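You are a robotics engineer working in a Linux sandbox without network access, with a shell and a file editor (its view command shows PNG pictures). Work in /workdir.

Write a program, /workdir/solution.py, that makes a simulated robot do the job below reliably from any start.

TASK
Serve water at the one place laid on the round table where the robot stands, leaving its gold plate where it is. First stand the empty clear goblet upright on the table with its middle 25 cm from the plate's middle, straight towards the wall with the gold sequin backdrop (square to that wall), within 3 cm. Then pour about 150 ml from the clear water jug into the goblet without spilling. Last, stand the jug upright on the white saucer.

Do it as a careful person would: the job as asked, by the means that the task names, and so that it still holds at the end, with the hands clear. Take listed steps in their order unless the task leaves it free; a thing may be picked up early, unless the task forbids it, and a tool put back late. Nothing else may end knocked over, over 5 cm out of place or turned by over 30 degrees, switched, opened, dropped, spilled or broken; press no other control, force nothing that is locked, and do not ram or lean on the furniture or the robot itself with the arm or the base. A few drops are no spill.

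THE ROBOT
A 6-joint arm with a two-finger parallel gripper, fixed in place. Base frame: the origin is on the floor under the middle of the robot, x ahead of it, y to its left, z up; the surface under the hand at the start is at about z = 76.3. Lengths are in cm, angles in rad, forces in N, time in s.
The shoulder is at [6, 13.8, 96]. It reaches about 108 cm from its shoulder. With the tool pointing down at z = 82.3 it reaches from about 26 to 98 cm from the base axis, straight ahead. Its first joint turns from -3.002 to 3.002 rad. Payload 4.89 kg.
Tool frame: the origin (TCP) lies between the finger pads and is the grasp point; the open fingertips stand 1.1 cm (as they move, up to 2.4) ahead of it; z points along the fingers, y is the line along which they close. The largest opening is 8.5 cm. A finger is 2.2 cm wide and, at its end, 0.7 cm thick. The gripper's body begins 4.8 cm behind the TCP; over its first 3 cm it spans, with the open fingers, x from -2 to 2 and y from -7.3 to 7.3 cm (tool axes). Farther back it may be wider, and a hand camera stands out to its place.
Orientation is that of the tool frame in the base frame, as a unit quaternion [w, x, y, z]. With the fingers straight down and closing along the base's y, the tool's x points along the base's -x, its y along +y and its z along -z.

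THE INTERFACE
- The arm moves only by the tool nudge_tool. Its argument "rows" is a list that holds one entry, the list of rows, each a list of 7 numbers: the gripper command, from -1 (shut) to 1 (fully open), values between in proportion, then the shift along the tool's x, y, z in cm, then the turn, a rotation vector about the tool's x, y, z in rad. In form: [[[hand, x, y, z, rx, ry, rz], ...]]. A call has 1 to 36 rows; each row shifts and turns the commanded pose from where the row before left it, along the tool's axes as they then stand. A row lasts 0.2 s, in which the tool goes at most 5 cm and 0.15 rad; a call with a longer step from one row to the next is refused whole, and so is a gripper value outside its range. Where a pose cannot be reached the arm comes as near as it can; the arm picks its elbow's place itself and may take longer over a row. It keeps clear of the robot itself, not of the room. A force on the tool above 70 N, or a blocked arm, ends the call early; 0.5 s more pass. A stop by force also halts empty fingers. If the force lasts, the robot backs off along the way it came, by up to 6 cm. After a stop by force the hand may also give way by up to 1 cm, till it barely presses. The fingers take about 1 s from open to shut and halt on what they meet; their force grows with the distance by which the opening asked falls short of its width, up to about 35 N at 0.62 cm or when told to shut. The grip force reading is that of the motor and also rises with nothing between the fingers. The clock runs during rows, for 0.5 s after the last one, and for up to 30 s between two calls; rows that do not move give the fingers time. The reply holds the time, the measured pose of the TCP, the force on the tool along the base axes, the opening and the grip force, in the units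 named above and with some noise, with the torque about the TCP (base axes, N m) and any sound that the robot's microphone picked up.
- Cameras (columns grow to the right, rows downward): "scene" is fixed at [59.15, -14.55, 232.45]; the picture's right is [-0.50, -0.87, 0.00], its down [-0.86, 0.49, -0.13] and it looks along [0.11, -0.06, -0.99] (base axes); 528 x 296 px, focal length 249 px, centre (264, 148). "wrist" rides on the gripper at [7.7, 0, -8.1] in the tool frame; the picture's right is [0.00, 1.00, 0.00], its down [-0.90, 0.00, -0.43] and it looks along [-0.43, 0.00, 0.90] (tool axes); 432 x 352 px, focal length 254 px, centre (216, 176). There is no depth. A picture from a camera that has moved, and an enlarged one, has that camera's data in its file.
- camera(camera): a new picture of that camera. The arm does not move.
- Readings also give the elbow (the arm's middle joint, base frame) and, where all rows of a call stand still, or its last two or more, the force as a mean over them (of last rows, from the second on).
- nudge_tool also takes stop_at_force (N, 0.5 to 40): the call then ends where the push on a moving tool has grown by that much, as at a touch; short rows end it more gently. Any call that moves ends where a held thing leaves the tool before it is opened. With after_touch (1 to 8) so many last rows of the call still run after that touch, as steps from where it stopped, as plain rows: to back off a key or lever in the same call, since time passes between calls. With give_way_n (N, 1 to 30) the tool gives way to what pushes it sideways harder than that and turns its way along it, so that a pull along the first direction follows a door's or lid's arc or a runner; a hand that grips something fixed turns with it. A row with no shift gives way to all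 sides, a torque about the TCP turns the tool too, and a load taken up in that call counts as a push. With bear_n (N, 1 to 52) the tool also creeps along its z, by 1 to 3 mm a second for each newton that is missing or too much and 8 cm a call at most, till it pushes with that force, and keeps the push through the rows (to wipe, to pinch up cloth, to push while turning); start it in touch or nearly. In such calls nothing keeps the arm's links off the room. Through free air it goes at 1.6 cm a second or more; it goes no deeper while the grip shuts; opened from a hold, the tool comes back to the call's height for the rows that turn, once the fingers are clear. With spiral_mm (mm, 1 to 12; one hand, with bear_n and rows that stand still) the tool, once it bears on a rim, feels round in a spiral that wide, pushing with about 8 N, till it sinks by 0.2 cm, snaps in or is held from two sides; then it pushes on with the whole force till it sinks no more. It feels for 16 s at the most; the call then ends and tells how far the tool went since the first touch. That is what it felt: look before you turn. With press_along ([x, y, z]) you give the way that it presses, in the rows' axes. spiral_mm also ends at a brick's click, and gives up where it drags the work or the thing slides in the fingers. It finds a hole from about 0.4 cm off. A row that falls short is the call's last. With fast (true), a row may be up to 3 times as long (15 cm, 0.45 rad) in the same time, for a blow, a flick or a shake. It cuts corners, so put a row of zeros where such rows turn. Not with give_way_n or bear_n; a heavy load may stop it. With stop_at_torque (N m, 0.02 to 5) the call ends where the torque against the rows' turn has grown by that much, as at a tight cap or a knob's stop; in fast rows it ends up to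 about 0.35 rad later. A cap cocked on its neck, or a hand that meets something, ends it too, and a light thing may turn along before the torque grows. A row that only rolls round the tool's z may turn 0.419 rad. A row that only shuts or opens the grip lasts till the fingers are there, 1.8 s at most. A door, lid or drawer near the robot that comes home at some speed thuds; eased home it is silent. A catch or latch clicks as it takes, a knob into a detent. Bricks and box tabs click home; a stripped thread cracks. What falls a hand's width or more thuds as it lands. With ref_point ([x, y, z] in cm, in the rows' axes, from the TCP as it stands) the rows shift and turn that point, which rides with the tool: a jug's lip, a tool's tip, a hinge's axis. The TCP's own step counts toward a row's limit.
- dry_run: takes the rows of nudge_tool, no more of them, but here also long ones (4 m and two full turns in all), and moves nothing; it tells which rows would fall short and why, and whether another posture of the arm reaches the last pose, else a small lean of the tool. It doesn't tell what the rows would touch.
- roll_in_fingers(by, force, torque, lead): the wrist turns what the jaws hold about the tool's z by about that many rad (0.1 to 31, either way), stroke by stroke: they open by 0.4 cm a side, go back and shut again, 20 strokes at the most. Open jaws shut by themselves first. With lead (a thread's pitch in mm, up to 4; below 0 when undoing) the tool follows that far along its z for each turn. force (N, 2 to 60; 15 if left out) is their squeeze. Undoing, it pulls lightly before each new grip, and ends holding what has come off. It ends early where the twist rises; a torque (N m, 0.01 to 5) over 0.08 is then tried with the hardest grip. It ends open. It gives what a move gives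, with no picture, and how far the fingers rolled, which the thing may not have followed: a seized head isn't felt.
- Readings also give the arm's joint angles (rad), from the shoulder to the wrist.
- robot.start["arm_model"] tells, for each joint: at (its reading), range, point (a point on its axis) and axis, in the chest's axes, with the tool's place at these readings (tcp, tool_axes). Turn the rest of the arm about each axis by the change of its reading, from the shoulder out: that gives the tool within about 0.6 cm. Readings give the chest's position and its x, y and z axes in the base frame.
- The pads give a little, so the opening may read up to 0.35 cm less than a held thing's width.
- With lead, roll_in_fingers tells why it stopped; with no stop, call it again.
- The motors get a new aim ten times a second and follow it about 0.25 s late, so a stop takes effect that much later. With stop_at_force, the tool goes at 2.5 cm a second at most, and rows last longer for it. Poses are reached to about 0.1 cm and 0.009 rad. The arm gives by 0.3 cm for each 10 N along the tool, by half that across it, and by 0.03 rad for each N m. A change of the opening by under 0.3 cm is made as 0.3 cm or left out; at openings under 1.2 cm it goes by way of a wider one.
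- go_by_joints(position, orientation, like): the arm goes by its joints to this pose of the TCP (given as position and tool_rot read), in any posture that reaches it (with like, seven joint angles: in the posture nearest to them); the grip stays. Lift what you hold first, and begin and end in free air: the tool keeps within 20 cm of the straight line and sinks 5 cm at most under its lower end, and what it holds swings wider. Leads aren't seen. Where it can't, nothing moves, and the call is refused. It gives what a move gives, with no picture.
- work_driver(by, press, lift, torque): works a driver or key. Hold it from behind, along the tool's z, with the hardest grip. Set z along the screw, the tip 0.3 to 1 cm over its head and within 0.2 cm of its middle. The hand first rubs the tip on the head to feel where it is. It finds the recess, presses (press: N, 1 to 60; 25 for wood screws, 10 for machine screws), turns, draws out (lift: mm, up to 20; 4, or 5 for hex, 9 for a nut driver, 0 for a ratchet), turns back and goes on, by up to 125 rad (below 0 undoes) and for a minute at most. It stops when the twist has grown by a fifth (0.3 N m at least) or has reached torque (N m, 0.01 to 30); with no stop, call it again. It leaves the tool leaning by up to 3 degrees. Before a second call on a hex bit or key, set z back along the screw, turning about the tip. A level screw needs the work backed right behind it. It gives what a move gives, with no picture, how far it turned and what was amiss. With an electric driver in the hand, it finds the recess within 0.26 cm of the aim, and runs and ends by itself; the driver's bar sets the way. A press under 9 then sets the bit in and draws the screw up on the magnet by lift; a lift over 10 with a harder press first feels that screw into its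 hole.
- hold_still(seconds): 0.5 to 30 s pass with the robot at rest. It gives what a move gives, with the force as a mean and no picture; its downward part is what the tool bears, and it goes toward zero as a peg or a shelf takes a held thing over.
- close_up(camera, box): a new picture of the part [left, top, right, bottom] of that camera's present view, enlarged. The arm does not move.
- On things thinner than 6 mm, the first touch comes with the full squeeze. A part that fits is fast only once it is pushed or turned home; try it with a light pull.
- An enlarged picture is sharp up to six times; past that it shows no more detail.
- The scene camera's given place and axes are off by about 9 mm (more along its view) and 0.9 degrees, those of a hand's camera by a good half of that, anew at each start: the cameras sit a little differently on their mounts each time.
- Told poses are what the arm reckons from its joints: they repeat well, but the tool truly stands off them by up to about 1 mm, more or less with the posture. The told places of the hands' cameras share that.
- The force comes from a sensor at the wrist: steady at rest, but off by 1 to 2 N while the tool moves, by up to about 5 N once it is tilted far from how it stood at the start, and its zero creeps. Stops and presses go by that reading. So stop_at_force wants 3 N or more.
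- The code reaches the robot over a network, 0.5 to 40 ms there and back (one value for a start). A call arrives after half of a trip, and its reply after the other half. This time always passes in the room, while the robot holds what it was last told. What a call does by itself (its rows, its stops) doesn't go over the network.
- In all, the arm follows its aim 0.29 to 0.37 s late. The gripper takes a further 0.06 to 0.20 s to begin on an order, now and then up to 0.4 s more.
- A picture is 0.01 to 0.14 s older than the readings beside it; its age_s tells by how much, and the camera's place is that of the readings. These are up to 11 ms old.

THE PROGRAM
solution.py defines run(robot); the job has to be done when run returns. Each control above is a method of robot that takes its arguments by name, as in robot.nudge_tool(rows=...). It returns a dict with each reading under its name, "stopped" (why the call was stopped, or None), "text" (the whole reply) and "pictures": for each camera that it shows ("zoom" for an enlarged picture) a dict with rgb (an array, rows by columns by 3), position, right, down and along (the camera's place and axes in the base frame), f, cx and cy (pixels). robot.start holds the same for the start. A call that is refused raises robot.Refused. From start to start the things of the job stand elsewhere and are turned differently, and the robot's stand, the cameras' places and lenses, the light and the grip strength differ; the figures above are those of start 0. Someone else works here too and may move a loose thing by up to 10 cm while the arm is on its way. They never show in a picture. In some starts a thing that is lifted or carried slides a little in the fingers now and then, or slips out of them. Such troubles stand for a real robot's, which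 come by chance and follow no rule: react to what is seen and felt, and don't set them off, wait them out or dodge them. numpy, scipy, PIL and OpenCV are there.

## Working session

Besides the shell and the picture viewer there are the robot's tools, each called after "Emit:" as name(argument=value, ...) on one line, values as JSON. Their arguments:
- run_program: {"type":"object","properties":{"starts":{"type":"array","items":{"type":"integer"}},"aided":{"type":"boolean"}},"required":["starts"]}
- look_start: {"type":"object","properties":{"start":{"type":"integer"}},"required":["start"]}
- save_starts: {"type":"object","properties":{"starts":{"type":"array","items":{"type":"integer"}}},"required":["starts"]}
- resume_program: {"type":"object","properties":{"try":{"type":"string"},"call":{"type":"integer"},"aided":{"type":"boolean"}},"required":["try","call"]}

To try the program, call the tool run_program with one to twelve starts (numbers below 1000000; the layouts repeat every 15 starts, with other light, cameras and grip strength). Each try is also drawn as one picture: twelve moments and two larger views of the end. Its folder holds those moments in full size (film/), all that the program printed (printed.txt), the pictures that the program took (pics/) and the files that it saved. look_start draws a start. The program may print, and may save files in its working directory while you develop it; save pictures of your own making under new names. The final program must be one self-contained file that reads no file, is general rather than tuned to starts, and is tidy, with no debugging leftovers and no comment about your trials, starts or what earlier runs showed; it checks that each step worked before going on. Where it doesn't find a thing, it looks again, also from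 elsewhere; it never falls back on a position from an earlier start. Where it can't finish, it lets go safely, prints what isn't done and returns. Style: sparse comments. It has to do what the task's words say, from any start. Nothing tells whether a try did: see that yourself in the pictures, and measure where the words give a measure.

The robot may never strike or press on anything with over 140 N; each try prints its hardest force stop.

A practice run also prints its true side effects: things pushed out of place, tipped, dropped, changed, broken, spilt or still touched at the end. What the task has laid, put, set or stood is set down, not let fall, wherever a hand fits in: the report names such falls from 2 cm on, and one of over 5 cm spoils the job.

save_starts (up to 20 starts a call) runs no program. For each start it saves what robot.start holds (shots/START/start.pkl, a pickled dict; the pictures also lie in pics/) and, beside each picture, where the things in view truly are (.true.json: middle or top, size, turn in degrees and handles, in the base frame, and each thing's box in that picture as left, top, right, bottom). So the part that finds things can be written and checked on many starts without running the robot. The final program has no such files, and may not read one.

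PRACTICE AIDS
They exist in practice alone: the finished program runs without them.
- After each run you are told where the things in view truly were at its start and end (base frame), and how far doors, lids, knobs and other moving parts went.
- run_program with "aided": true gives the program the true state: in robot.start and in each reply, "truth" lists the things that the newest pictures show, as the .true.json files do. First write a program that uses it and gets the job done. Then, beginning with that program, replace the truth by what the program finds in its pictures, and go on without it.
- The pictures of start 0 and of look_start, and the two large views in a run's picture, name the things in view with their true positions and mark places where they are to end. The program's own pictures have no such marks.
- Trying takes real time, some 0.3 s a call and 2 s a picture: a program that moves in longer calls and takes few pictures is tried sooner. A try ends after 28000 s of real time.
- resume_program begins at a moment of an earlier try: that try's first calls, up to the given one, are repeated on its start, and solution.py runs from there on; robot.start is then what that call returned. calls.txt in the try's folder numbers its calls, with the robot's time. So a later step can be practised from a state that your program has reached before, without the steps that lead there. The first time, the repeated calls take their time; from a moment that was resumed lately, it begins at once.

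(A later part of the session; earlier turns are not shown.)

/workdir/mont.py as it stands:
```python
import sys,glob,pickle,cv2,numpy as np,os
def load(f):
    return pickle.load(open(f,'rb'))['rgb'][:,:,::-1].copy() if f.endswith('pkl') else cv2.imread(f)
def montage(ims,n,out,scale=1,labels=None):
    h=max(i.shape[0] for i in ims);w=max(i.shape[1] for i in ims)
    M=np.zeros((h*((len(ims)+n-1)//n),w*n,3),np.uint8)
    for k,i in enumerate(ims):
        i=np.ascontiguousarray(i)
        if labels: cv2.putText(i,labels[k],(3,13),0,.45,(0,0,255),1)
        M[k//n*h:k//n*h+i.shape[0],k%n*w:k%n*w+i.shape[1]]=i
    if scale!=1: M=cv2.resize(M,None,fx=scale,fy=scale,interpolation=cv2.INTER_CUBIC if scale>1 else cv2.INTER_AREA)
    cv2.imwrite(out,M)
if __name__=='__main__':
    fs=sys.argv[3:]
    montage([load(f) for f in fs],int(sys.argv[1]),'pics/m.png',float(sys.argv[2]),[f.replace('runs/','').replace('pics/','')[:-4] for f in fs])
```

```bash
cd /workdir; tail -n +11 runs/012_start5/printed.txt | sed -E 's/ p \[[^]]*\]//; s/ +/ /g' | cut -c1-190; python3 mont.py 4 .8 runs/012_start5/v00[6-9]*.pkl runs/012_start5/v0[12]*.pkl
```

```text
1 0.8 1
pre t 46.6 err [ 0.07 -0.03 0.01] [-0.07 -0.17 0.05] F [-0.62, -1.57, -0.52] T [0.1, -0.02, -0.14] w 4.0 0.2 
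at t 50.3 err [ 0.05 -0.08 0.03] [-0.07 -0.17 0.05] F [-0.51, -1.56, -0.92] T [0.12, 0.07, -0.16] w 4.0 0.1 
shut t 53.2 err [ 0.09 -0.12 0.06] [-0.56 -0.35 0.02] F [-0.35, -4.68, 1.07] T [-0.17, -0.15, -0.29] w 1.49 30.7 
lift t 57.2 err [ 0.11 0. -0.03] [-0.07 -0.07 0.03] F [-0.77, -1.72, -14.07] T [1.24, 0.37, -0.15] w 1.61 31.0 
 TRUE water jug {'centre': [69.5, -48.9, 91.2], 'yaw': 110.0, 'tilt': 3, 'foot_top_z': [80.2, 102.3], 'handles': [[66.7, -41.6, 94.6]]}
over t 66.0 err [ 0.09 0.04 -0.04] [ 0.07 -0.1 -0.02] F [-0.03, -1.64, -13.73] T [0.45, 0.39, -0.21] w 1.49 31.1 
 TRUE water jug {'centre': [11.0, -57.4, 94.3], 'yaw': 141.0, 'tilt': 47, 'foot_top_z': [80.5, 108.1], 'handles': [[8.3, -55.4, 102.1]]}
CALLMARK
 mv t 69.0 err [ 0.12 -0. -0.04] [-0.41 -0.1 -0.14] F [0.0, -1.9, -14.0] T [0.3, 0.26, -0.26] w 1.49 30.6 
 tilt t 70.5 err [ 0.14 -0.04 -0.03] [-0.03 -0.2 -0.1 ] F [0.01, -1.64, -13.73] T [0.26, 0.24, -0.17] w 1.49 30.3 
tilt 55 t 72.0 err [ 0.14 -0.04 -0.03] [-0.03 -0.2 -0.1 ] F [-0.06, -1.56, -13.7] T [0.31, 0.25, -0.25] w 1.49 31.1 
 mv t 74.1 err [ 0.03 -0.03 0.02] [-0.26 -0.17 -0.13] F [-0.1, -1.9, -13.3] T [0.22, 0.12, -0.25] w 1.49 31.1 
 tilt t 75.6 err [ 0.03 -0.03 0.03] [-0.26 -0.17 -0.13] F [-0.02, -1.81, -13.46] T [0.21, 0.12, -0.24] w 1.49 30.8 
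tilt 60 t 77.2 err [ 0.03 -0.03 0.03] [-0.26 -0.17 -0.13] F [-0.01, -1.8, -13.44] T [0.22, 0.15, -0.25] w 1.49 30.6 
 TRUE water jug {'centre': [11.1, -57.6, 96.3], 'yaw': 143.0, 'tilt': 61, 'foot_top_z': [83.3, 109.4], 'handles': [[9.8, -57.0, 104.7]]}
 pred [ 11.22 -58.14 96.17] 135.99438419840482
 mv t 78.7 err [ 0.04 -0.05 0.06] [-0.14 -0.15 -0.22] F [-0.5, -2.4, -13.5] T [0.2, 0.1, -0.32] w 1.49 30.8 
 tilt t 80.2 err [ 0.04 -0.04 0.05] [-0.14 -0.15 -0.22] F [-0.52, -2.24, -13.7] T [0.19, 0.13, -0.29] w 1.49 30.6 
tilt 62 t 81.8 err [ 0.04 -0.04 0.05] [-0.14 -0.15 -0.22] F [-0.51, -2.21, -13.72] T [0.2, 0.1, -0.28] w 1.49 30.7 
 TRUE water jug {'centre': [11.2, -57.7, 96.8], 'yaw': 143.0, 'tilt': 63, 'foot_top_z': [83.9, 109.7], 'handles': [[10.1, -57.3, 105.2]]}
 pred [ 11.3 -58.19 96.63] 135.99438419840482
 mv t 83.3 err [ 0.07 -0.02 0.01] [-0.46 -0.17 -0.06] F [-0.2, -2.0, -13.4] T [0.18, 0.06, -0.28] w 1.49 31.0 
 tilt t 84.8 err [ 0.09 -0.06 0.03] [-0.21 -0.01 -0.22] F [-0.15, -2.22, -13.44] T [0.21, 0.09, -0.34] w 1.49 30.9 
tilt 64 t 86.3 err [ 0.09 -0.06 0.03] [-0.21 -0.01 -0.22] F [-0.13, -2.26, -13.59] T [0.19, 0.09, -0.31] w 1.49 30.9 
 TRUE water jug {'centre': [11.3, -57.8, 97.2], 'yaw': 143.0, 'tilt': 65, 'foot_top_z': [84.6, 109.9], 'handles': [[10.4, -57.6, 105.7]]}
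 pred [ 11.4 -58.3 97.07] 135.99438419840482
 mv t 87.8 err [ 0.12 -0.04 -0. ] [-0.15 -0.2 -0.15] F [-0.4, -1.3, -13.6] T [0.11, 0.04, -0.18] w 1.49 30.9 
 tilt t 89.4 err [ 0.13 -0.04 0.01] [-0.2 -0.11 -0.12] F [-0.39, -1.36, -13.53] T [0.11, 0.03, -0.19] w 1.49 31.1 
tilt 66 t 90.9 err [ 0.13 -0.04 -0. ] [-0.2 -0.11 -0.12] F [-0.38, -1.35, -13.52] T [0.11, 0.03, -0.2] w 1.49 30.5 
 TRUE water jug {'centre': [11.4, -57.9, 97.7], 'yaw': 144.0, 'tilt': 67, 'foot_top_z': [85.2, 110.2], 'handles': [[10.7, -57.8, 106.2]]}
 pred [ 11.54 -58.35 97.49] 135.99438419840482
 mv t 92.2 err [0.14 0.01 0.01] [-0.22 -0.18 -0.17] F [-0.3, -2.1, -14.0] T [0.13, 0.12, -0.29] w 1.49 30.9 
 tilt t 93.8 err [ 0.14 -0. 0.01] [-0.22 -0.18 -0.17] F [-0.17, -1.94, -13.91] T [0.12, 0.12, -0.28] w 1.49 30.8 
tilt 67 t 95.3 err [ 0.14 -0. 0.01] [-0.22 -0.18 -0.17] F [-0.13, -1.92, -13.9] T [0.11, 0.14, -0.27] w 1.49 31.4 
 mv t 96.5 err [ 0.12 -0.04 0.05] [-0.35 -0.36 -0.22] F [0.0, -1.6, -12.8] T [0.06, -0.06, -0.24] w 1.49 31.1 
 tilt t 98.1 err [ 0.11 -0.04 0.04] [-0.35 -0.36 -0.22] F [-0.02, -1.59, -12.92] T [0.07, -0.01, -0.25] w 1.49 31.4 
tilt 68 t 99.6 err [ 0.11 -0.04 0.04] [-0.35 -0.36 -0.22] F [0.01, -1.57, -12.97] T [0.08, -0.06, -0.25] w 1.49 31.5 
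 TRUE water jug {'centre': [11.6, -58.0, 98.2], 'yaw': 145.0, 'tilt': 68, 'foot_top_z': [85.9, 110.5], 'handles': [[11.0, -58.1, 106.7]]}
 pred [ 11.65 -58.46 98. ] 135.99438419840482
 mv t 100.9 err [ 0.15 -0.08 0.04] [ 0.03 0.01 -0.21] F [-0.1, -2.5, -13.0] T [0.13, -0.05, -0.32] w 1.49 30.9 
 tilt t 102.5 err [ 0.14 -0.08 0.04] [ 0.03 0.01 -0.21] F [0.01, -2.22, -13.16] T [0.11, -0.01, -0.32] w 1.49 30.7 
tilt 69 t 104.0 err [ 0.14 -0.08 0.04] [ 0.03 0.01 -0.21] F [0.02, -2.27, -13.17] T [0.13, -0.04, -0.33] w 1.49 31.4 
 mv t 105.3 err [ 0.19 -0.03 0.06] [-0.13 -0.22 -0.32] F [-0.4, -1.9, -13.4] T [0.07, -0.03, -0.27] w 1.49 31.1 
 tilt t 106.8 err [ 0.18 -0.02 0.06] [-0.13 -0.25 -0.13] F [-0.51, -1.95, -13.62] T [0.06, -0.03, -0.25] w 1.49 30.6 
tilt 70 t 108.3 err [ 0.18 -0.02 0.06] [-0.13 -0.25 -0.13] F [-0.54, -1.93, -13.65] T [0.06, 0.01, -0.25] w 1.49 30.6 
 TRUE water jug {'centre': [11.7, -58.1, 98.7], 'yaw': 146.0, 'tilt': 70, 'foot_top_z': [86.6, 110.7], 'handles': [[11.4, -58.4, 107.2]]}
 pred [ 11.81 -58.52 98.44] 135.99438419840482
 mv t 109.7 err [ 0.11 -0.06 0.04] [-0.18 0.11 -0.23] F [-0.1, -2.0, -13.7] T [0.05, 0.02, -0.31] w 1.49 31.5 
 tilt t 111.2 err [ 0.11 -0.06 0.05] [-0.18 0.11 -0.23] F [-0.34, -1.94, -13.71] T [0.02, 0.02, -0.27] w 1.49 31.3 
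tilt 71 t 112.7 err [ 0.11 -0.06 0.05] [-0.18 0.11 -0.23] F [-0.38, -1.95, -13.61] T [0.03, -0.03, -0.29] w 1.49 30.6 
 mv t 114.0 err [ 0.12 -0.07 0.05] [-0.42 -0.25 -0.2 ] F [-0.4, -2.0, -13.1] T [0.07, -0.05, -0.27] w 1.49 30.6 
 tilt t 115.5 err [ 0.12 -0.06 0.06] [-0.42 -0.25 -0.2 ] F [-0.41, -2.08, -13.0] T [0.07, -0.06, -0.28] w 1.49 30.9 
tilt 72 t 117.0 err [ 0.12 -0.06 0.06] [-0.42 -0.25 -0.2 ] F [-0.39, -2.07, -12.91] T [0.06, -0.04, -0.28] w 1.49 30.9 
 TRUE water jug {'centre': [11.8, -58.3, 99.1], 'yaw': 146.0, 'tilt': 72, 'foot_top_z': [87.3, 111.0], 'handles': [[11.7, -58.8, 107.7]]}
 pred [ 11.87 -58.71 98.89] 135.99438419840482
 mv t 118.3 err [ 0.15 -0.01 0.1 ] [-0.09 -0.07 -0.22] F [-0.3, -1.9, -12.6] T [0.04, -0.09, -0.26] w 1.49 30.4 
 tilt t 119.9 err [ 0.15 -0.01 0.11] [-0.09 -0.07 -0.22] F [-0.21, -2.06, -12.64] T [0.04, -0.08, -0.28] w 1.49 31.0 
tilt 73 t 121.4 err [ 0.16 -0.01 0.11] [-0.09 -0.07 -0.22] F [-0.2, -2.04, -12.53] T [0.06, -0.08, -0.28] w 1.49 30.7 
 mv t 122.7 err [ 0.17 -0.05 0.07] [-0. 0.02 -0.16] F [-0.5, -2.1, -11.9] T [0.01, -0.18, -0.28] w 1.49 31.1 
 tilt t 124.2 err [ 0.18 -0.04 0.07] [-0. 0.02 -0.16] F [-0.36, -2.24, -11.78] T [0.02, -0.21, -0.3] w 1.49 30.3 
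tilt 74 t 125.8 err [ 0.18 -0.04 0.07] [-0. 0.02 -0.16] F [-0.35, -2.22, -11.71] T [0.03, -0.2, -0.31] w 1.49 31.1 
 TRUE water jug {'centre': [12.0, -58.3, 99.6], 'yaw': 148.0, 'tilt': 75, 'foot_top_z': [88.0, 111.1], 'handles': [[12.1, -59.1, 108.1]]}
 pred [ 12.02 -58.76 99.33] 135.99438419840482
 mv t 127.1 err [ 0.15 -0.09 0.15] [ 0.11 -0.07 -0.3 ] F [-0.3, -2.2, -12.4] T [0.0, -0.09, -0.29] w 1.49 30.3 
 tilt t 128.6 err [ 0.15 -0.07 0.14] [ 0.11 -0.07 -0.3 ] F [-0.48, -1.94, -12.26] T [0.0, -0.11, -0.27] w 1.49 30.5 
tilt 75 t 130.1 err [ 0.15 -0.07 0.14] [ 0.11 -0.07 -0.3 ] F [-0.47, -1.94, -12.13] T [0.0, -0.08, -0.29] w 1.49 31.0 
 mv t 131.4 err [ 0.2 -0.09 0.12] [-0.18 -0.09 -0.18] F [-0.7, -2.1, -11.8] T [0.01, -0.15, -0.31] w 1.49 30.8 
 tilt t 132.9 err [ 0.19 -0.09 0.13] [-0.18 -0.09 -0.18] F [-0.56, -1.94, -11.76] T [0.0, -0.15, -0.29] w 1.49 30.9 
tilt 76 t 134.5 err [ 0.19 -0.09 0.13] [-0.18 -0.09 -0.18] F [-0.56, -1.95, -11.69] T [0.0, -0.15, -0.29] w 1.49 31.1 
 TRUE water jug {'centre': [12.1, -58.5, 100.1], 'yaw': 149.0, 'tilt': 76, 'foot_top_z': [88.8, 111.4], 'handles': [[12.5, -59.5, 108.6]]}
 pred [ 12.19 -58.97 99.82] 135.99438419840482
 mv t 135.8 err [ 0.17 -0.1 0.15] [-0.04 -0.12 -0.26] F [-0.6, -1.4, -11.8] T [-0.06, -0.12, -0.21] w 1.49 30.7 
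 tilt t 137.3 err [ 0.16 -0.09 0.15] [-0.04 -0.12 -0.26] F [-0.44, -1.7, -11.64] T [-0.04, -0.13, -0.26] w 1.49 30.8 
tilt 77 t 138.9 err [ 0.16 -0.09 0.15] [-0.04 -0.12 -0.26] F [-0.42, -1.67, -11.53] T [-0.04, -0.1, -0.25] w 1.49 30.9 
 mv t 140.1 err [ 0.24 -0.04 0.14] [-0.09 -0.28 -0.18] F [0.2, -1.8, -10.9] T [-0.04, -0.18, -0.26] w 1.49 30.9 
 tilt t 141.7 err [ 0.23 -0.05 0.14] [-0.09 -0.28 -0.18] F [0.19, -1.83, -10.71] T [-0.04, -0.19, -0.23] w 1.49 31.1 
tilt 78 t 143.2 err [ 0.23 -0.05 0.14] [-0.09 -0.28 -0.18] F [0.21, -1.83, -10.6] T [-0.05, -0.18, -0.24] w 1.49 30.6 
 TRUE water jug {'centre': [12.3, -58.6, 100.5], 'yaw': 152.0, 'tilt': 78, 'foot_top_z': [89.5, 111.6], 'handles': [[12.8, -59.8, 109.0]]}
 pred [ 12.4 -59.07 100.24] 135.99438419840482
back t 149.0 err [ 0.24 -0.09 0.15] [0.12 0.37 0.01] F [-0.44, -1.49, -11.0] T [0.43, 0.21, -0.16] w 1.49 30.6 
 TRUE goblet {'centre': [21.3, -67.9, 83.7], 'yaw': 166.0, 'tilt': 0, 'foot_top_z': [76.3, 91.1]}
```

View /workdir/pics/m.png

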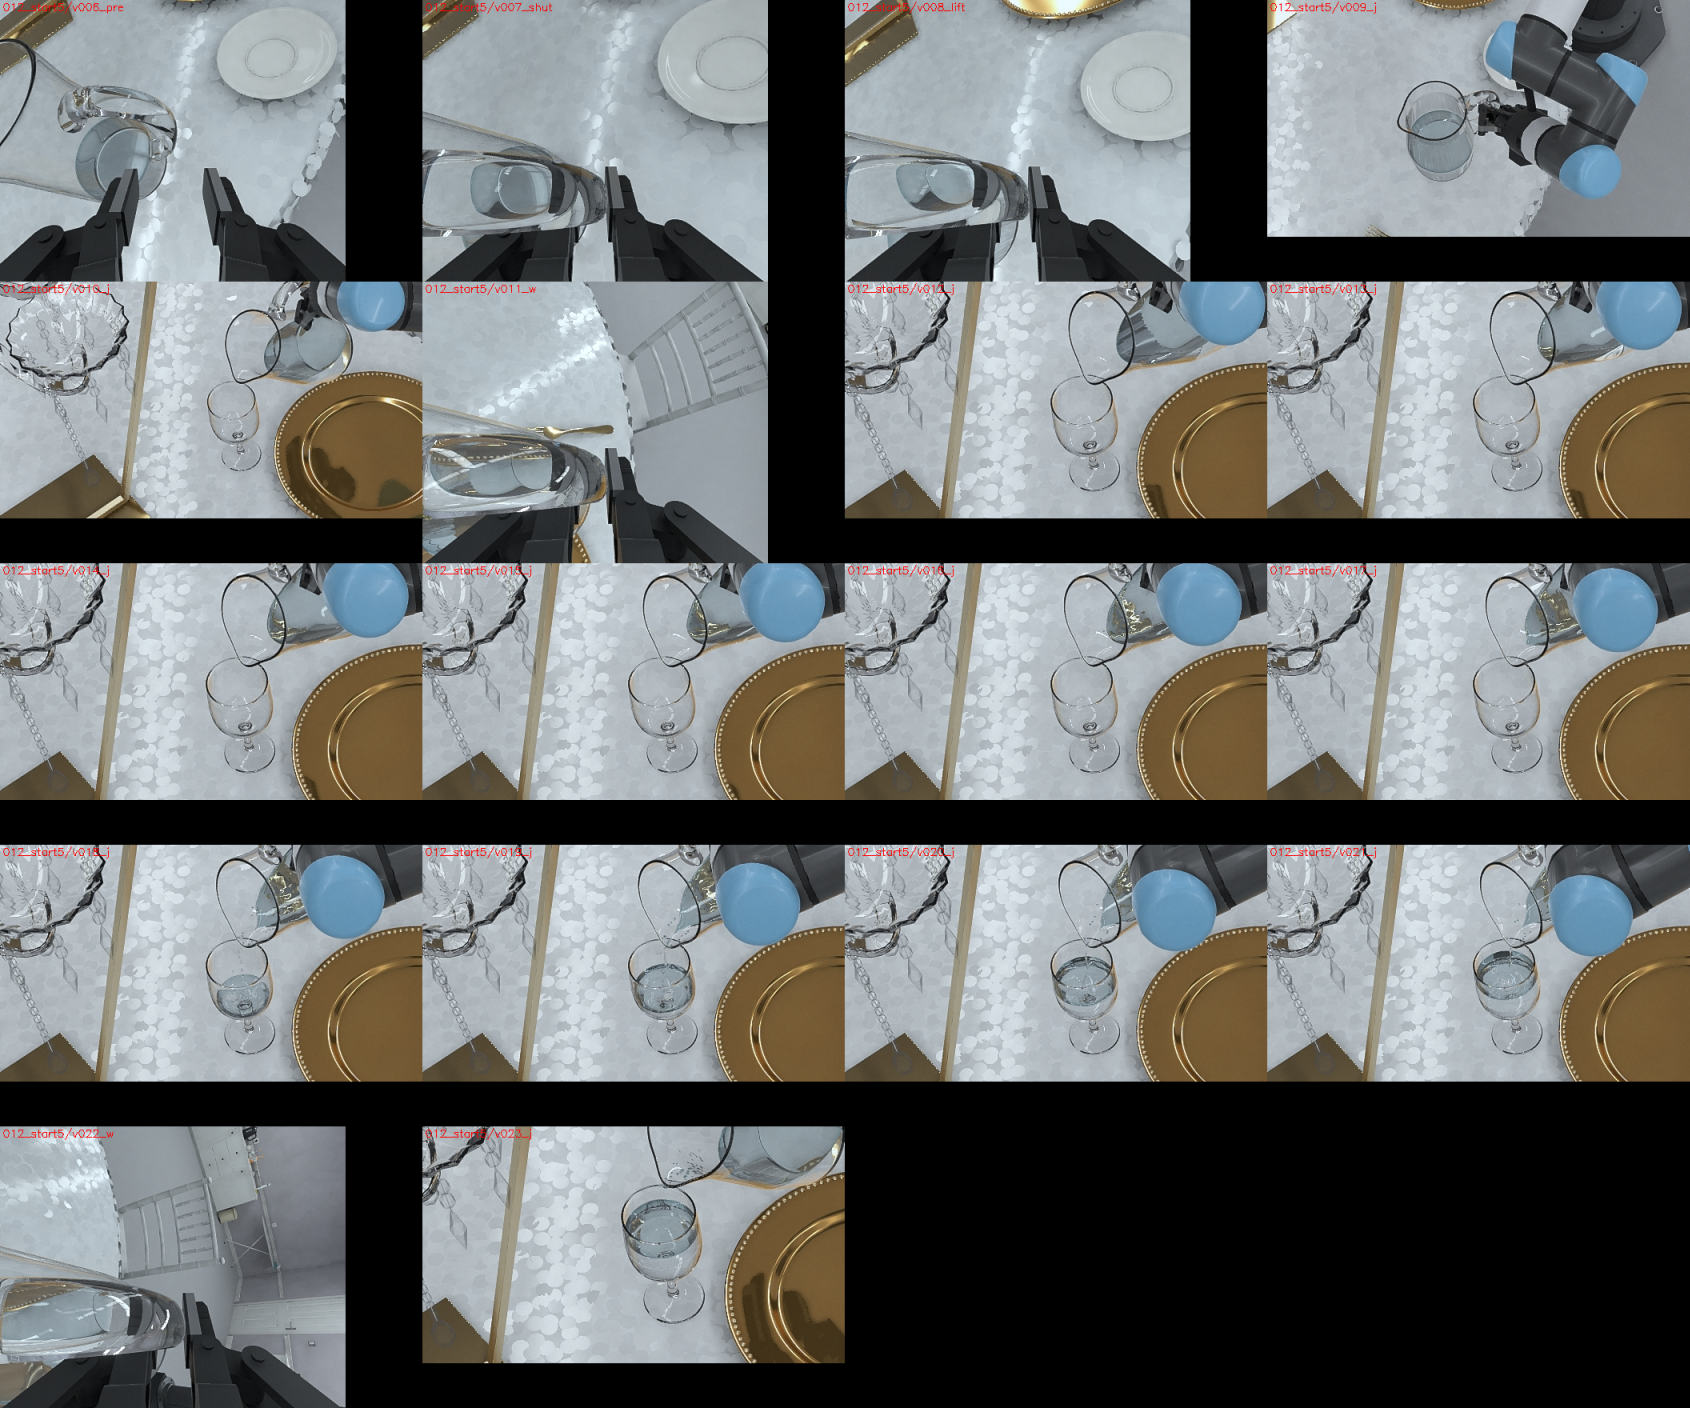

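```bash
cd /workdir && ls && wc -l src/* && cat src/a_core.py src/b_things.py
```

```text
k0.py
lay.py
mont.py
pics
rect.py
runs
shots
solution.py
src
start0
summ.py
t.py
t2.py
  184 src/a_core.py
   20 src/b_things.py
  110 src/base.py
  171 src/c_plan.py
   95 src/d_arm.py
   40 src/dev.py
   19 src/e1.py
   17 src/e2.py
   22 src/e3.py
   17 src/e4.py
   20 src/e5.py
   27 src/e6.py
   17 src/e7.py
  759 total
"""Serve water: stand the goblet beyond the plate, pour 150 ml into it, stand the jug on the saucer.

Lengths are in cm, angles in rad, volumes in ml. A pose is a pair (position, rotation matrix).
"""
import cv2
import numpy as np
from scipy.ndimage import gaussian_filter1d, map_coordinates
from scipy.optimize import least_squares
from scipy.spatial.transform import Rotation

TABLE = 76.3
GOBLET_FROM_PLATE = 25.0
SERVING = 150.0
UP = np.array([0.0, 0.0, 1.0])


class Trouble(Exception):
    """A step did not work."""


# ---------------------------------------------------------------- geometry

def rx(a):
    c, s = np.cos(a), np.sin(a)
    return np.array([[1, 0, 0], [0, c, -s], [0, s, c]])


def ry(a):
    c, s = np.cos(a), np.sin(a)
    return np.array([[c, 0, s], [0, 1, 0], [-s, 0, c]])


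def rz(a):
    c, s = np.cos(a), np.sin(a)
    return np.array([[c, -s, 0], [s, c, 0], [0, 0, 1]])


def rotation(vector):
    return Rotation.from_rotvec(vector).as_matrix()


def rotvec(matrix):
    return Rotation.from_matrix(matrix).as_rotvec()


def wrap(angle):
    return (angle + np.pi) % (2 * np.pi) - np.pi


def norm(v):
    return np.linalg.norm(v, axis=-1)


def heading(angle):
    return np.array([np.cos(angle), np.sin(angle)])


def bearing(v):
    return np.arctan2(v[1], v[0])


def over(place, height=0.0):
    return np.array([place[0], place[1], TABLE + height])


def pointing(azimuth, pitch):
    """Tool orientation with z along the azimuth, pitched down, and the camera on top."""
    return rz(azimuth) @ ry(pitch) @ np.array([[0, 0, 1], [0, -1, 0], [1, 0, 0.0]])


def compose(a, b):
    return a[0] + a[1] @ b[0], a[1] @ b[1]


def inverse(a):
    return -a[1].T @ a[0], a[1].T


def apply(pose, points):
    return pose[0] + points @ pose[1].T


def standing(place, height=0.0):
    """Pose of an upright thing at place (x, y[, yaw])."""
    return over(place, height), rz(place[2] if len(place) > 2 else 0.0)


def ring(radius, height, count=72):
    a = np.linspace(0, 2 * np.pi, count, endpoint=False)
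    return np.column_stack([radius * np.cos(a), radius * np.sin(a), np.full(count, height)])


def segment_gap(points, a, b):
    t = np.clip((points - a) @ (b - a) / ((b - a) @ (b - a)), 0, 1)
    return norm(points - a - t[:, None] * (b - a))


def cylinder_gap(points, place, radius, low, high):
    out = norm(points[:, :2] - place[:2]) - radius
    off = np.abs(points[:, 2] - TABLE - (low + high) / 2) - (high - low) / 2
    return np.hypot(np.maximum(out, 0), np.maximum(off, 0)) + np.minimum(np.maximum(out, off), 0)


# ---------------------------------------------------------------- the arm's model

SHOULDER = np.array([6.0, 0.0, 96.0])
UPPER_ARM, FOREARM, WRIST_SIDE, WRIST_LINK, HAND = 42.5, 39.2, 13.4, 10.0, 24.2
TOOL_AT_ZERO = np.array([[-1, 0, 0], [0, 0, 1], [0, 1, 0.0]])
JOINT_LOW = np.array([-2.85, -1.55, 0.25, -1.05, -2.85, -2.95])
JOINT_HIGH = np.array([2.85, 1.85, 2.76, 4.66, 2.85, 2.95])
MAST = np.array([-14.0, -16.0])
HAND_BALLS = np.array([
    [0, 4.6, 0, 1.5], [0, -4.6, 0, 1.5], [0, 4.8, -2.8, 1.8], [0, -4.8, -2.8, 1.8],
    [0, 4.8, -6.3, 2.8], [0, -4.8, -6.3, 2.8], [0, 0, -6.5, 2.6], [7.7, 0, -9.3, 3.3],
    [4.5, 0, -11, 2.5], [0, 0, -10.5, 4.2], [0, 0, -14.5, 4.4], [0, 0, -19, 4.6],
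    [0, 0, -24.2, 5.0], [0, 0, -27, 4.8]])


def joint_places(q):
    """Shoulder, both sides of the elbow, the forearm's end, both wrist joints, and the tool's axes."""
    turn = rz(q[0])
    wrist = turn @ ry(q[1] + q[2] - q[3])
    side = turn[:, 1]
    elbow = SHOULDER + UPPER_ARM * turn @ ry(q[1])[:, 2]
    end = elbow + FOREARM * turn @ ry(q[1] + q[2])[:, 2]
    bend = end + WRIST_SIDE * side
    places = (SHOULDER + 13.8 * side, elbow + 13.8 * side, elbow, end, bend, bend + WRIST_LINK * wrist[:, 0])
    return places, wrist @ rx(-q[4]) @ ry(q[5]) @ TOOL_AT_ZERO


def tool_pose(q):
    places, axes = joint_places(q)
    return places[-1] + HAND * axes[:, 2], axes


def joints_for(pose, flip):
    """Joint angles for a tool pose, with the wrist bent to the side flip (1 or -1), or None."""
    centre = pose[0] - HAND * pose[1][:, 2] - SHOULDER
    reach = norm(centre[:2])
    if reach < WRIST_SIDE + 4:
        return None
    base = bearing(centre) - np.arcsin(WRIST_SIDE / reach)
    m = rz(-base) @ pose[1] @ TOOL_AT_ZERO.T
    if abs(m[1, 1]) > 0.97:
        return None
    pitch = np.arctan2(-flip * m[0, 1], -flip * m[2, 1])
    end = rz(-base) @ centre - WRIST_LINK * ry(pitch)[:, 0]
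    c = (end[0] ** 2 + end[2] ** 2 - UPPER_ARM ** 2 - FOREARM ** 2) / (2 * UPPER_ARM * FOREARM)
    if abs(c) > 1:
        return None
    elbow = np.arccos(c)
    lift = np.arctan2(end[0], end[2]) - np.arctan2(FOREARM * np.sin(elbow), UPPER_ARM + FOREARM * c)
    q = np.array([base, lift, elbow, wrap(lift + elbow - pitch - 1.8) + 1.8,
                  flip * np.arccos(m[1, 1]), np.arctan2(-flip * m[1, 0], flip * m[1, 2])])
    return q if np.all((q > JOINT_LOW) & (q < JOINT_HIGH)) else None


def moved_balls(pose, balls):
    return np.column_stack([apply(pose, balls[:, :3]), balls[:, 3]])


def ball_row(a, b, radius, shares):
    shares = np.asarray(shares)[:, None]
    return np.column_stack([a + shares * (b - a), np.full(len(shares), radius)])


def arm_balls(q, load=None):
    """Balls that cover the arm and its load, and their least gap to the robot itself."""
    (shoulder, upper, elbow, end, bend, wrist), axes = joint_places(q)
    hand = HAND_BALLS if load is None else np.vstack([load, HAND_BALLS])
    hand = moved_balls((wrist + HAND * axes[:, 2], axes), hand)
    outer = np.vstack([hand, ball_row(end, bend, 4.8, [-0.25, 0.1, 0.5]), ball_row(bend, wrist, 4.8, [-0.3, 0.2])])
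    balls = np.vstack([outer, ball_row(elbow, end, 5.2, np.linspace(0.15, 0.9, 6)),
                       ball_row(shoulder, upper, 6.5, np.linspace(0.3, 0.85, 4)),
                       ball_row(elbow, upper, 7.2, [0, 0.55, 1.1])])
    gaps = [segment_gap(hand[:-2, :3], elbow, end) - hand[:-2, 3] - 4.2,
            segment_gap(outer[:, :3], shoulder, upper) - outer[:, 3] - 6.5,
            cylinder_gap(outer[:, :3], SHOULDER, 9, -80, 28) - outer[:, 3],
            cylinder_gap(outer[:, :3], np.zeros(2), 25, -80, 5) - outer[:, 3],
            cylinder_gap(balls[:, :3], MAST, 3, -80, 80) - balls[:, 3],
            cylinder_gap(balls[:, :3], MAST, 12, 74, 100) - balls[:, 3]]
    return balls, min(gap.min() for gap in gaps)


# ---------------------------------------------------------------- the things' shapes
# Each in its own frame, with the origin under its middle. The jug's x points to its handle.

PLATE_RADIUS, PLATE_HEIGHT = 16.55, 1.6
SAUCER_RADIUS, SAUCER_HEIGHT, SAUCER_WELL = 7.45, 1.9, 0.6
GOBLET_HEIGHT, STEM_GRIP = 14.8, 3.5
JUG_HEIGHT = 21.0
JUG_LIP = np.array([-6.35, 0.0, 20.9])
HANDLE_GRIP, HANDLE_SLOPE = np.array([9.9, 0.0, 11.0]), 0.33
HANDLE_LINE = np.array([[4.7, 0, 17.8], [6.8, 0, 18.7], [9.0, 0, 17.7], [10.1, 0, 15.7], [10.3, 0, 13.6],
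                        [9.9, 0, 11.0], [9.0, 0, 8.4], [7.8, 0, 6.3], [6.2, 0, 5.3]])
JUG_BALLS = np.vstack(
    [np.column_stack([ring(r - 2, z, 10), np.full(10, 2.2)])
     for r, z in ((5.9, 1.8), (6.0, 5), (5.8, 8.5), (5.4, 12), (4.9, 16), (5.0, 19.4))]
    + [np.column_stack([HANDLE_LINE, np.full(len(HANDLE_LINE), 1.4)]), [[-5.6, 0, 20.4, 0.9]]])
FRAME_CORNERS = np.array([[-16, 0, 113], [-37.3, 0, 58], [-14.7, 0, 1], [14.7, 0, 1], [37.3, 0, 58], [16, 0, 113]])
BULK = {"plate": [(16.7, 0, 1.8)], "saucer": [(7.5, 0, 2.0)], "goblet": [(4.0, 0, GOBLET_HEIGHT)],
        "jug": [(6.0, 0, JUG_HEIGHT + 1)], "stand": [(19, 23, 45), (27, 44, 70)]}
```

```bash
cd /workdir && cat src/c_plan.py src/d_arm.py
```

```text
# ---------------------------------------------------------------- planning

def room_gap(balls, things):
    points = balls[:, :3]
    gaps = [points[:, 2] - TABLE]
    for name, place in things.items():
        gaps += [cylinder_gap(points, place, *size) for size in BULK[name]]
        if name == "stand":
            corners = apply(standing(place), FRAME_CORNERS)
            gaps += [segment_gap(points, a, b) - 2.0 for a, b in zip(corners, corners[1:])]
        if name == "jug":
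            gaps.append(segment_gap(points, *apply(standing(place), np.array([[7, 0, 7], [8.4, 0, 16.6]]))) - 3)
    return (np.min(gaps, axis=0) - balls[:, 3]).min()


def clearance(q, things, load=None):
    if q is None:
        return -np.inf
    balls, own_gap = arm_balls(q, load)
    return room_gap(balls, things) if own_gap > 0 else own_gap


def without(things, *names):
    return {name: place for name, place in things.items() if name not in names}


def between(a, b, step):
    count = int(np.ceil(norm((b - a) / step))) or 1
    return a + np.arange(1, count + 1)[:, None] / count * (b - a)


def find_way(start, goal, free, low, high, step, tries=400):
    """Corners of a short free way through a box of states (RRT-connect), or None."""
    def open_way(a, b):
        return all(free(state) for state in rng.permutation(between(a, b, step)))

    def grow(tree, aim, most):
        way = min(tree, key=lambda w: norm((w[-1] - aim) / step))
        last = None
        for state in between(way[-1], aim, step)[:most]:
            if not free(state):
                break
            last = state
        if last is None:
            return None
        tree.append(way + [last])
        return tree[-1]

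    rng = np.random.default_rng(0)
    if open_way(start, goal):
        return [start, goal]
    trees = [[start]], [[goal]]
    for turn in range(tries):
        one = grow(trees[turn % 2], rng.uniform(low, high), 12)
        other = one and grow(trees[1 - turn % 2], one[-1], None)
        if other and np.allclose(one[-1], other[-1]):
            way = (one + other[-2::-1])[::-1 if turn % 2 else 1]
            break
    else:
        return None
    for _ in range(3):
        way = [way[0]] + [state for a, b in zip(way, way[1:]) for state in between(a, b, 4 * step)]
        kept = [0]
        while kept[-1] < len(way) - 1:
            i = kept[-1]
            kept.append(next((j for j in range(len(way) - 1, i + 1, -1) if open_way(way[i], way[j])), i + 1))
        way = [way[i] for i in reversed(kept)]
    return way[::-1]


def handle_grip(side, pitch):
    """The tool's pose in the jug's frame: from one side, with one finger through the handle."""
    axes = ry(HANDLE_SLOPE) @ pointing(side * np.pi / 2, pitch)
    return HANDLE_GRIP - 0.4 * axes[:, 2], axes


def backed_off(pose, distance):
    return pose[0] - distance * pose[1][:, 2], pose[1]


def jug_pose(state):
    """A jug's state is its lip's place (x, y, z), its handle's bearing and its tilt."""
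    axes = rz(state[3]) @ ry(-state[4])
    return state[:3] - axes @ JUG_LIP, axes


def jug_state(pose):
    axes = pose[1]
    return np.array([*apply(pose, JUG_LIP), bearing(axes[:, 1]) - np.pi / 2, np.arctan2(axes[2, 0], axes[2, 2])])


def pouring_state(goblet, yaw, tilt):
    height = GOBLET_HEIGHT + np.interp(tilt, [0.6, 1.05], [5.5, 2.8])
    return np.array([*over(goblet + 0.8 * heading(yaw), height), yaw, tilt])


class JugHold:
    """One way to hold the jug by its handle, and the ways along which it can then be carried."""

    STEP = np.array([2, 2, 2, 0.08, 0.08])
    LIFT, READY_TILT, FULL_TILT = 5.0, 0.8, 1.55

    def __init__(self, side, pitch, flip):
        self.side, self.pitch, self.flip = side, pitch, flip
        self.grip = handle_grip(side, pitch)
        self.load = moved_balls(inverse(self.grip), JUG_BALLS)

    def tool(self, state):
        return compose(jug_pose(state), self.grip)

    def state(self, tool):
        return jug_state(compose(tool, inverse(self.grip)))

    def joints(self, state):
        return joints_for(self.tool(state), self.flip)

    def gap(self, state, things):
        return clearance(self.joints(state), things, self.load)

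    def entry_gap(self, jug, things):
        """The room for the hand as it slips into or out of the handle of the jug at that pose."""
        tool = compose(jug, self.grip)
        return min(clearance(joints_for(backed_off(tool, d), self.flip), things) for d in (0, 3, 6, 9))

    def pouring_gap(self, yaw, things):
        least = np.inf
        for tilt in np.linspace(self.FULL_TILT, self.READY_TILT, 5):
            least = min(least, self.gap(pouring_state(things["goblet"], yaw, tilt), without(things, "goblet")))
            if least < 0:
                break
        return least

    def turns_freely(self, start, goal):
        """Whether the wrist gets from the one state to the other without passing a joint's end."""
        joints = [q for q in map(self.joints, np.linspace(start, goal, 14)) if q is not None]
        return len(joints) > 1 and np.abs(np.diff(joints, axis=0)).max() < 2.5

    def way(self, start, goal, things, tries=500):
        ends = [(state, self.gap(state, things) - 0.3) for state in (start, goal)]

        def free(state):
            margin = min(3.0, *(gap + 0.2 * norm((state - end) / self.STEP) for end, gap in ends))
            return self.gap(state, things) > margin

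        low = np.minimum(start, goal) - [20, 20, 0, 0.6, 0]
        high = np.maximum(start, goal) + [20, 20, 20, 0.6, 0]
        return find_way(start, goal, free, low, high, self.STEP, tries)


def plan_pouring(things):
    """The best hold on the jug and the bearing of its handle while it pours, or None."""
    jug, others = things["jug"], without(things, "jug")
    start = jug_state(standing(jug, JugHold.LIFT))
    options = []
    for hold in [JugHold(side, pitch, flip) for side in (1, -1) for pitch in (0.8, 0.7, 0.6) for flip in (1, -1)]:
        entry = min(hold.entry_gap(standing(jug), others), hold.gap(start, others))
        if entry < 0.5:
            continue
        for turn in np.arange(-np.pi, np.pi, 0.1):
            room = hold.pouring_gap(start[3] + turn, others)
            for whole in (turn, turn - 2 * np.pi * np.sign(turn)) if room > 0.5 else ():
                goal = pouring_state(things["goblet"], start[3] + whole, hold.READY_TILT)
                if hold.turns_freely(start, goal):
                    merit = min(entry, 3) + min(room, 3) + 4 * hold.pitch - 0.4 * abs(whole)
                    options.append((merit, hold, goal))
    for _, hold, goal in sorted(options, key=lambda option: -option[0])[:12]:
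        if hold.way(start, goal, others):
            return hold, goal[3]
    return None


# ---------------------------------------------------------------- moving

FULL_OPENING = 8.5
JOINT_STEP = np.array([0.03, 0.03, 0.04, 0.06, 0.07, 0.14])


class Arm:
    """Moves the tool along given poses and keeps the newest readings."""

    def __init__(self, robot):
        self.robot = robot
        self.opening = FULL_OPENING
        self.read(robot.start)
        self.aim = self.pose

    def read(self, reply):
        w, x, y, z = reply["tool_rot"]
        self.reply = reply
        self.pose = np.array(reply["position"], float), Rotation.from_quat([x, y, z, w]).as_matrix()
        self.joints = np.delete(reply["joint angles"], 2)
        self.width = reply["gripper_width"]

    def send(self, poses, **options):
        """One row for each pose. Returns whether a touch that was asked for ended the move."""
        hand = 2 * self.opening / FULL_OPENING - 1
        for first in range(0, len(poses), 36):
            rows = []
            for pose in poses[first:first + 36]:
                shift, turn = compose(inverse(self.aim), pose)
                rows.append([float(v) for v in (hand, *shift, *rotvec(turn))])
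                self.aim = pose
            self.read(self.robot.nudge_tool(rows=[rows], **options))
            stopped = self.reply["stopped"]
            shift, turn = compose(inverse(self.aim), self.pose)
            if stopped or (first + 36 >= len(poses) and (norm(shift) > 1.5 or norm(rotvec(turn)) > 0.12)):
                self.aim = self.pose
                if stopped and "as was asked" in stopped:
                    return True
                raise Trouble(stopped or "the arm fell short of its aim")
        return False

    def trace(self, poses, speed, **options):
        """Follows closely spaced poses at speed (cm a row), easing in and out."""
        places = np.array([pose[0] for pose in poses])
        axes = np.array([pose[1] for pose in poses])
        turns = rotvec(axes[:-1].transpose(0, 2, 1) @ axes[1:])
        costs = np.maximum(norm(np.diff(places, axis=0)), 32 * norm(turns)) / speed + 1e-9
        count = int(np.ceil(costs.sum())) + 2
        pace = np.minimum(np.minimum(np.arange(count), np.arange(count)[::-1]) + 1, 3)
        marks = np.interp(np.cumsum(pace) / pace.sum() * costs.sum(), np.cumsum([0, *costs]), range(len(poses)))
        rows = []
        for mark in marks:
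            i = min(int(mark), len(turns) - 1)
            share = mark - i
            rows.append((places[i] + share * (places[i + 1] - places[i]), axes[i] @ rotation(share * turns[i])))
        return self.send(rows, **options)

    def line(self, pose, speed=2.0, **options):
        return self.trace([self.aim, pose], speed, **options)

    def shift(self, by, speed=1.0, **options):
        return self.line((self.aim[0] + by, self.aim[1]), speed, **options)

    def grip(self, opening):
        self.opening = opening
        self.send([self.aim] * 3)

    def rest(self, seconds=0.5):
        """Waits, and returns the mean force."""
        self.read(self.robot.hold_still(seconds=seconds))
        return np.array(self.reply["mean force"])

    def travel(self, goal, things):
        """Takes the empty hand to the joint angles goal, clear of all things."""
        for _ in range(3):
            start = self.joints
            ends = [(q, clearance(q, things) - 0.3) for q in (start, goal)]

            def free(q):
                margin = min(4.0, *(gap + 0.25 * norm((q - end) / JOINT_STEP) for end, gap in ends))
                return clearance(q, things) > margin

            low = np.maximum(np.minimum(start, goal) - 0.7, JOINT_LOW)
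            high = np.minimum(np.maximum(start, goal) + 0.7, JOINT_HIGH)
            way = find_way(start, goal, free, low, high, JOINT_STEP, tries=1500)
            if way is None:
                raise Trouble("there is no free way for the arm")
            states = [q for a, b in zip(way, way[1:]) for q in between(a, b, JOINT_STEP / 2)]
            self.trace([self.aim] + [tool_pose(q) for q in states], 3.5)
            self.rest()
            if np.abs(self.joints - goal).max() < 0.1:
                return
        raise Trouble("the arm did not reach its posture")
```

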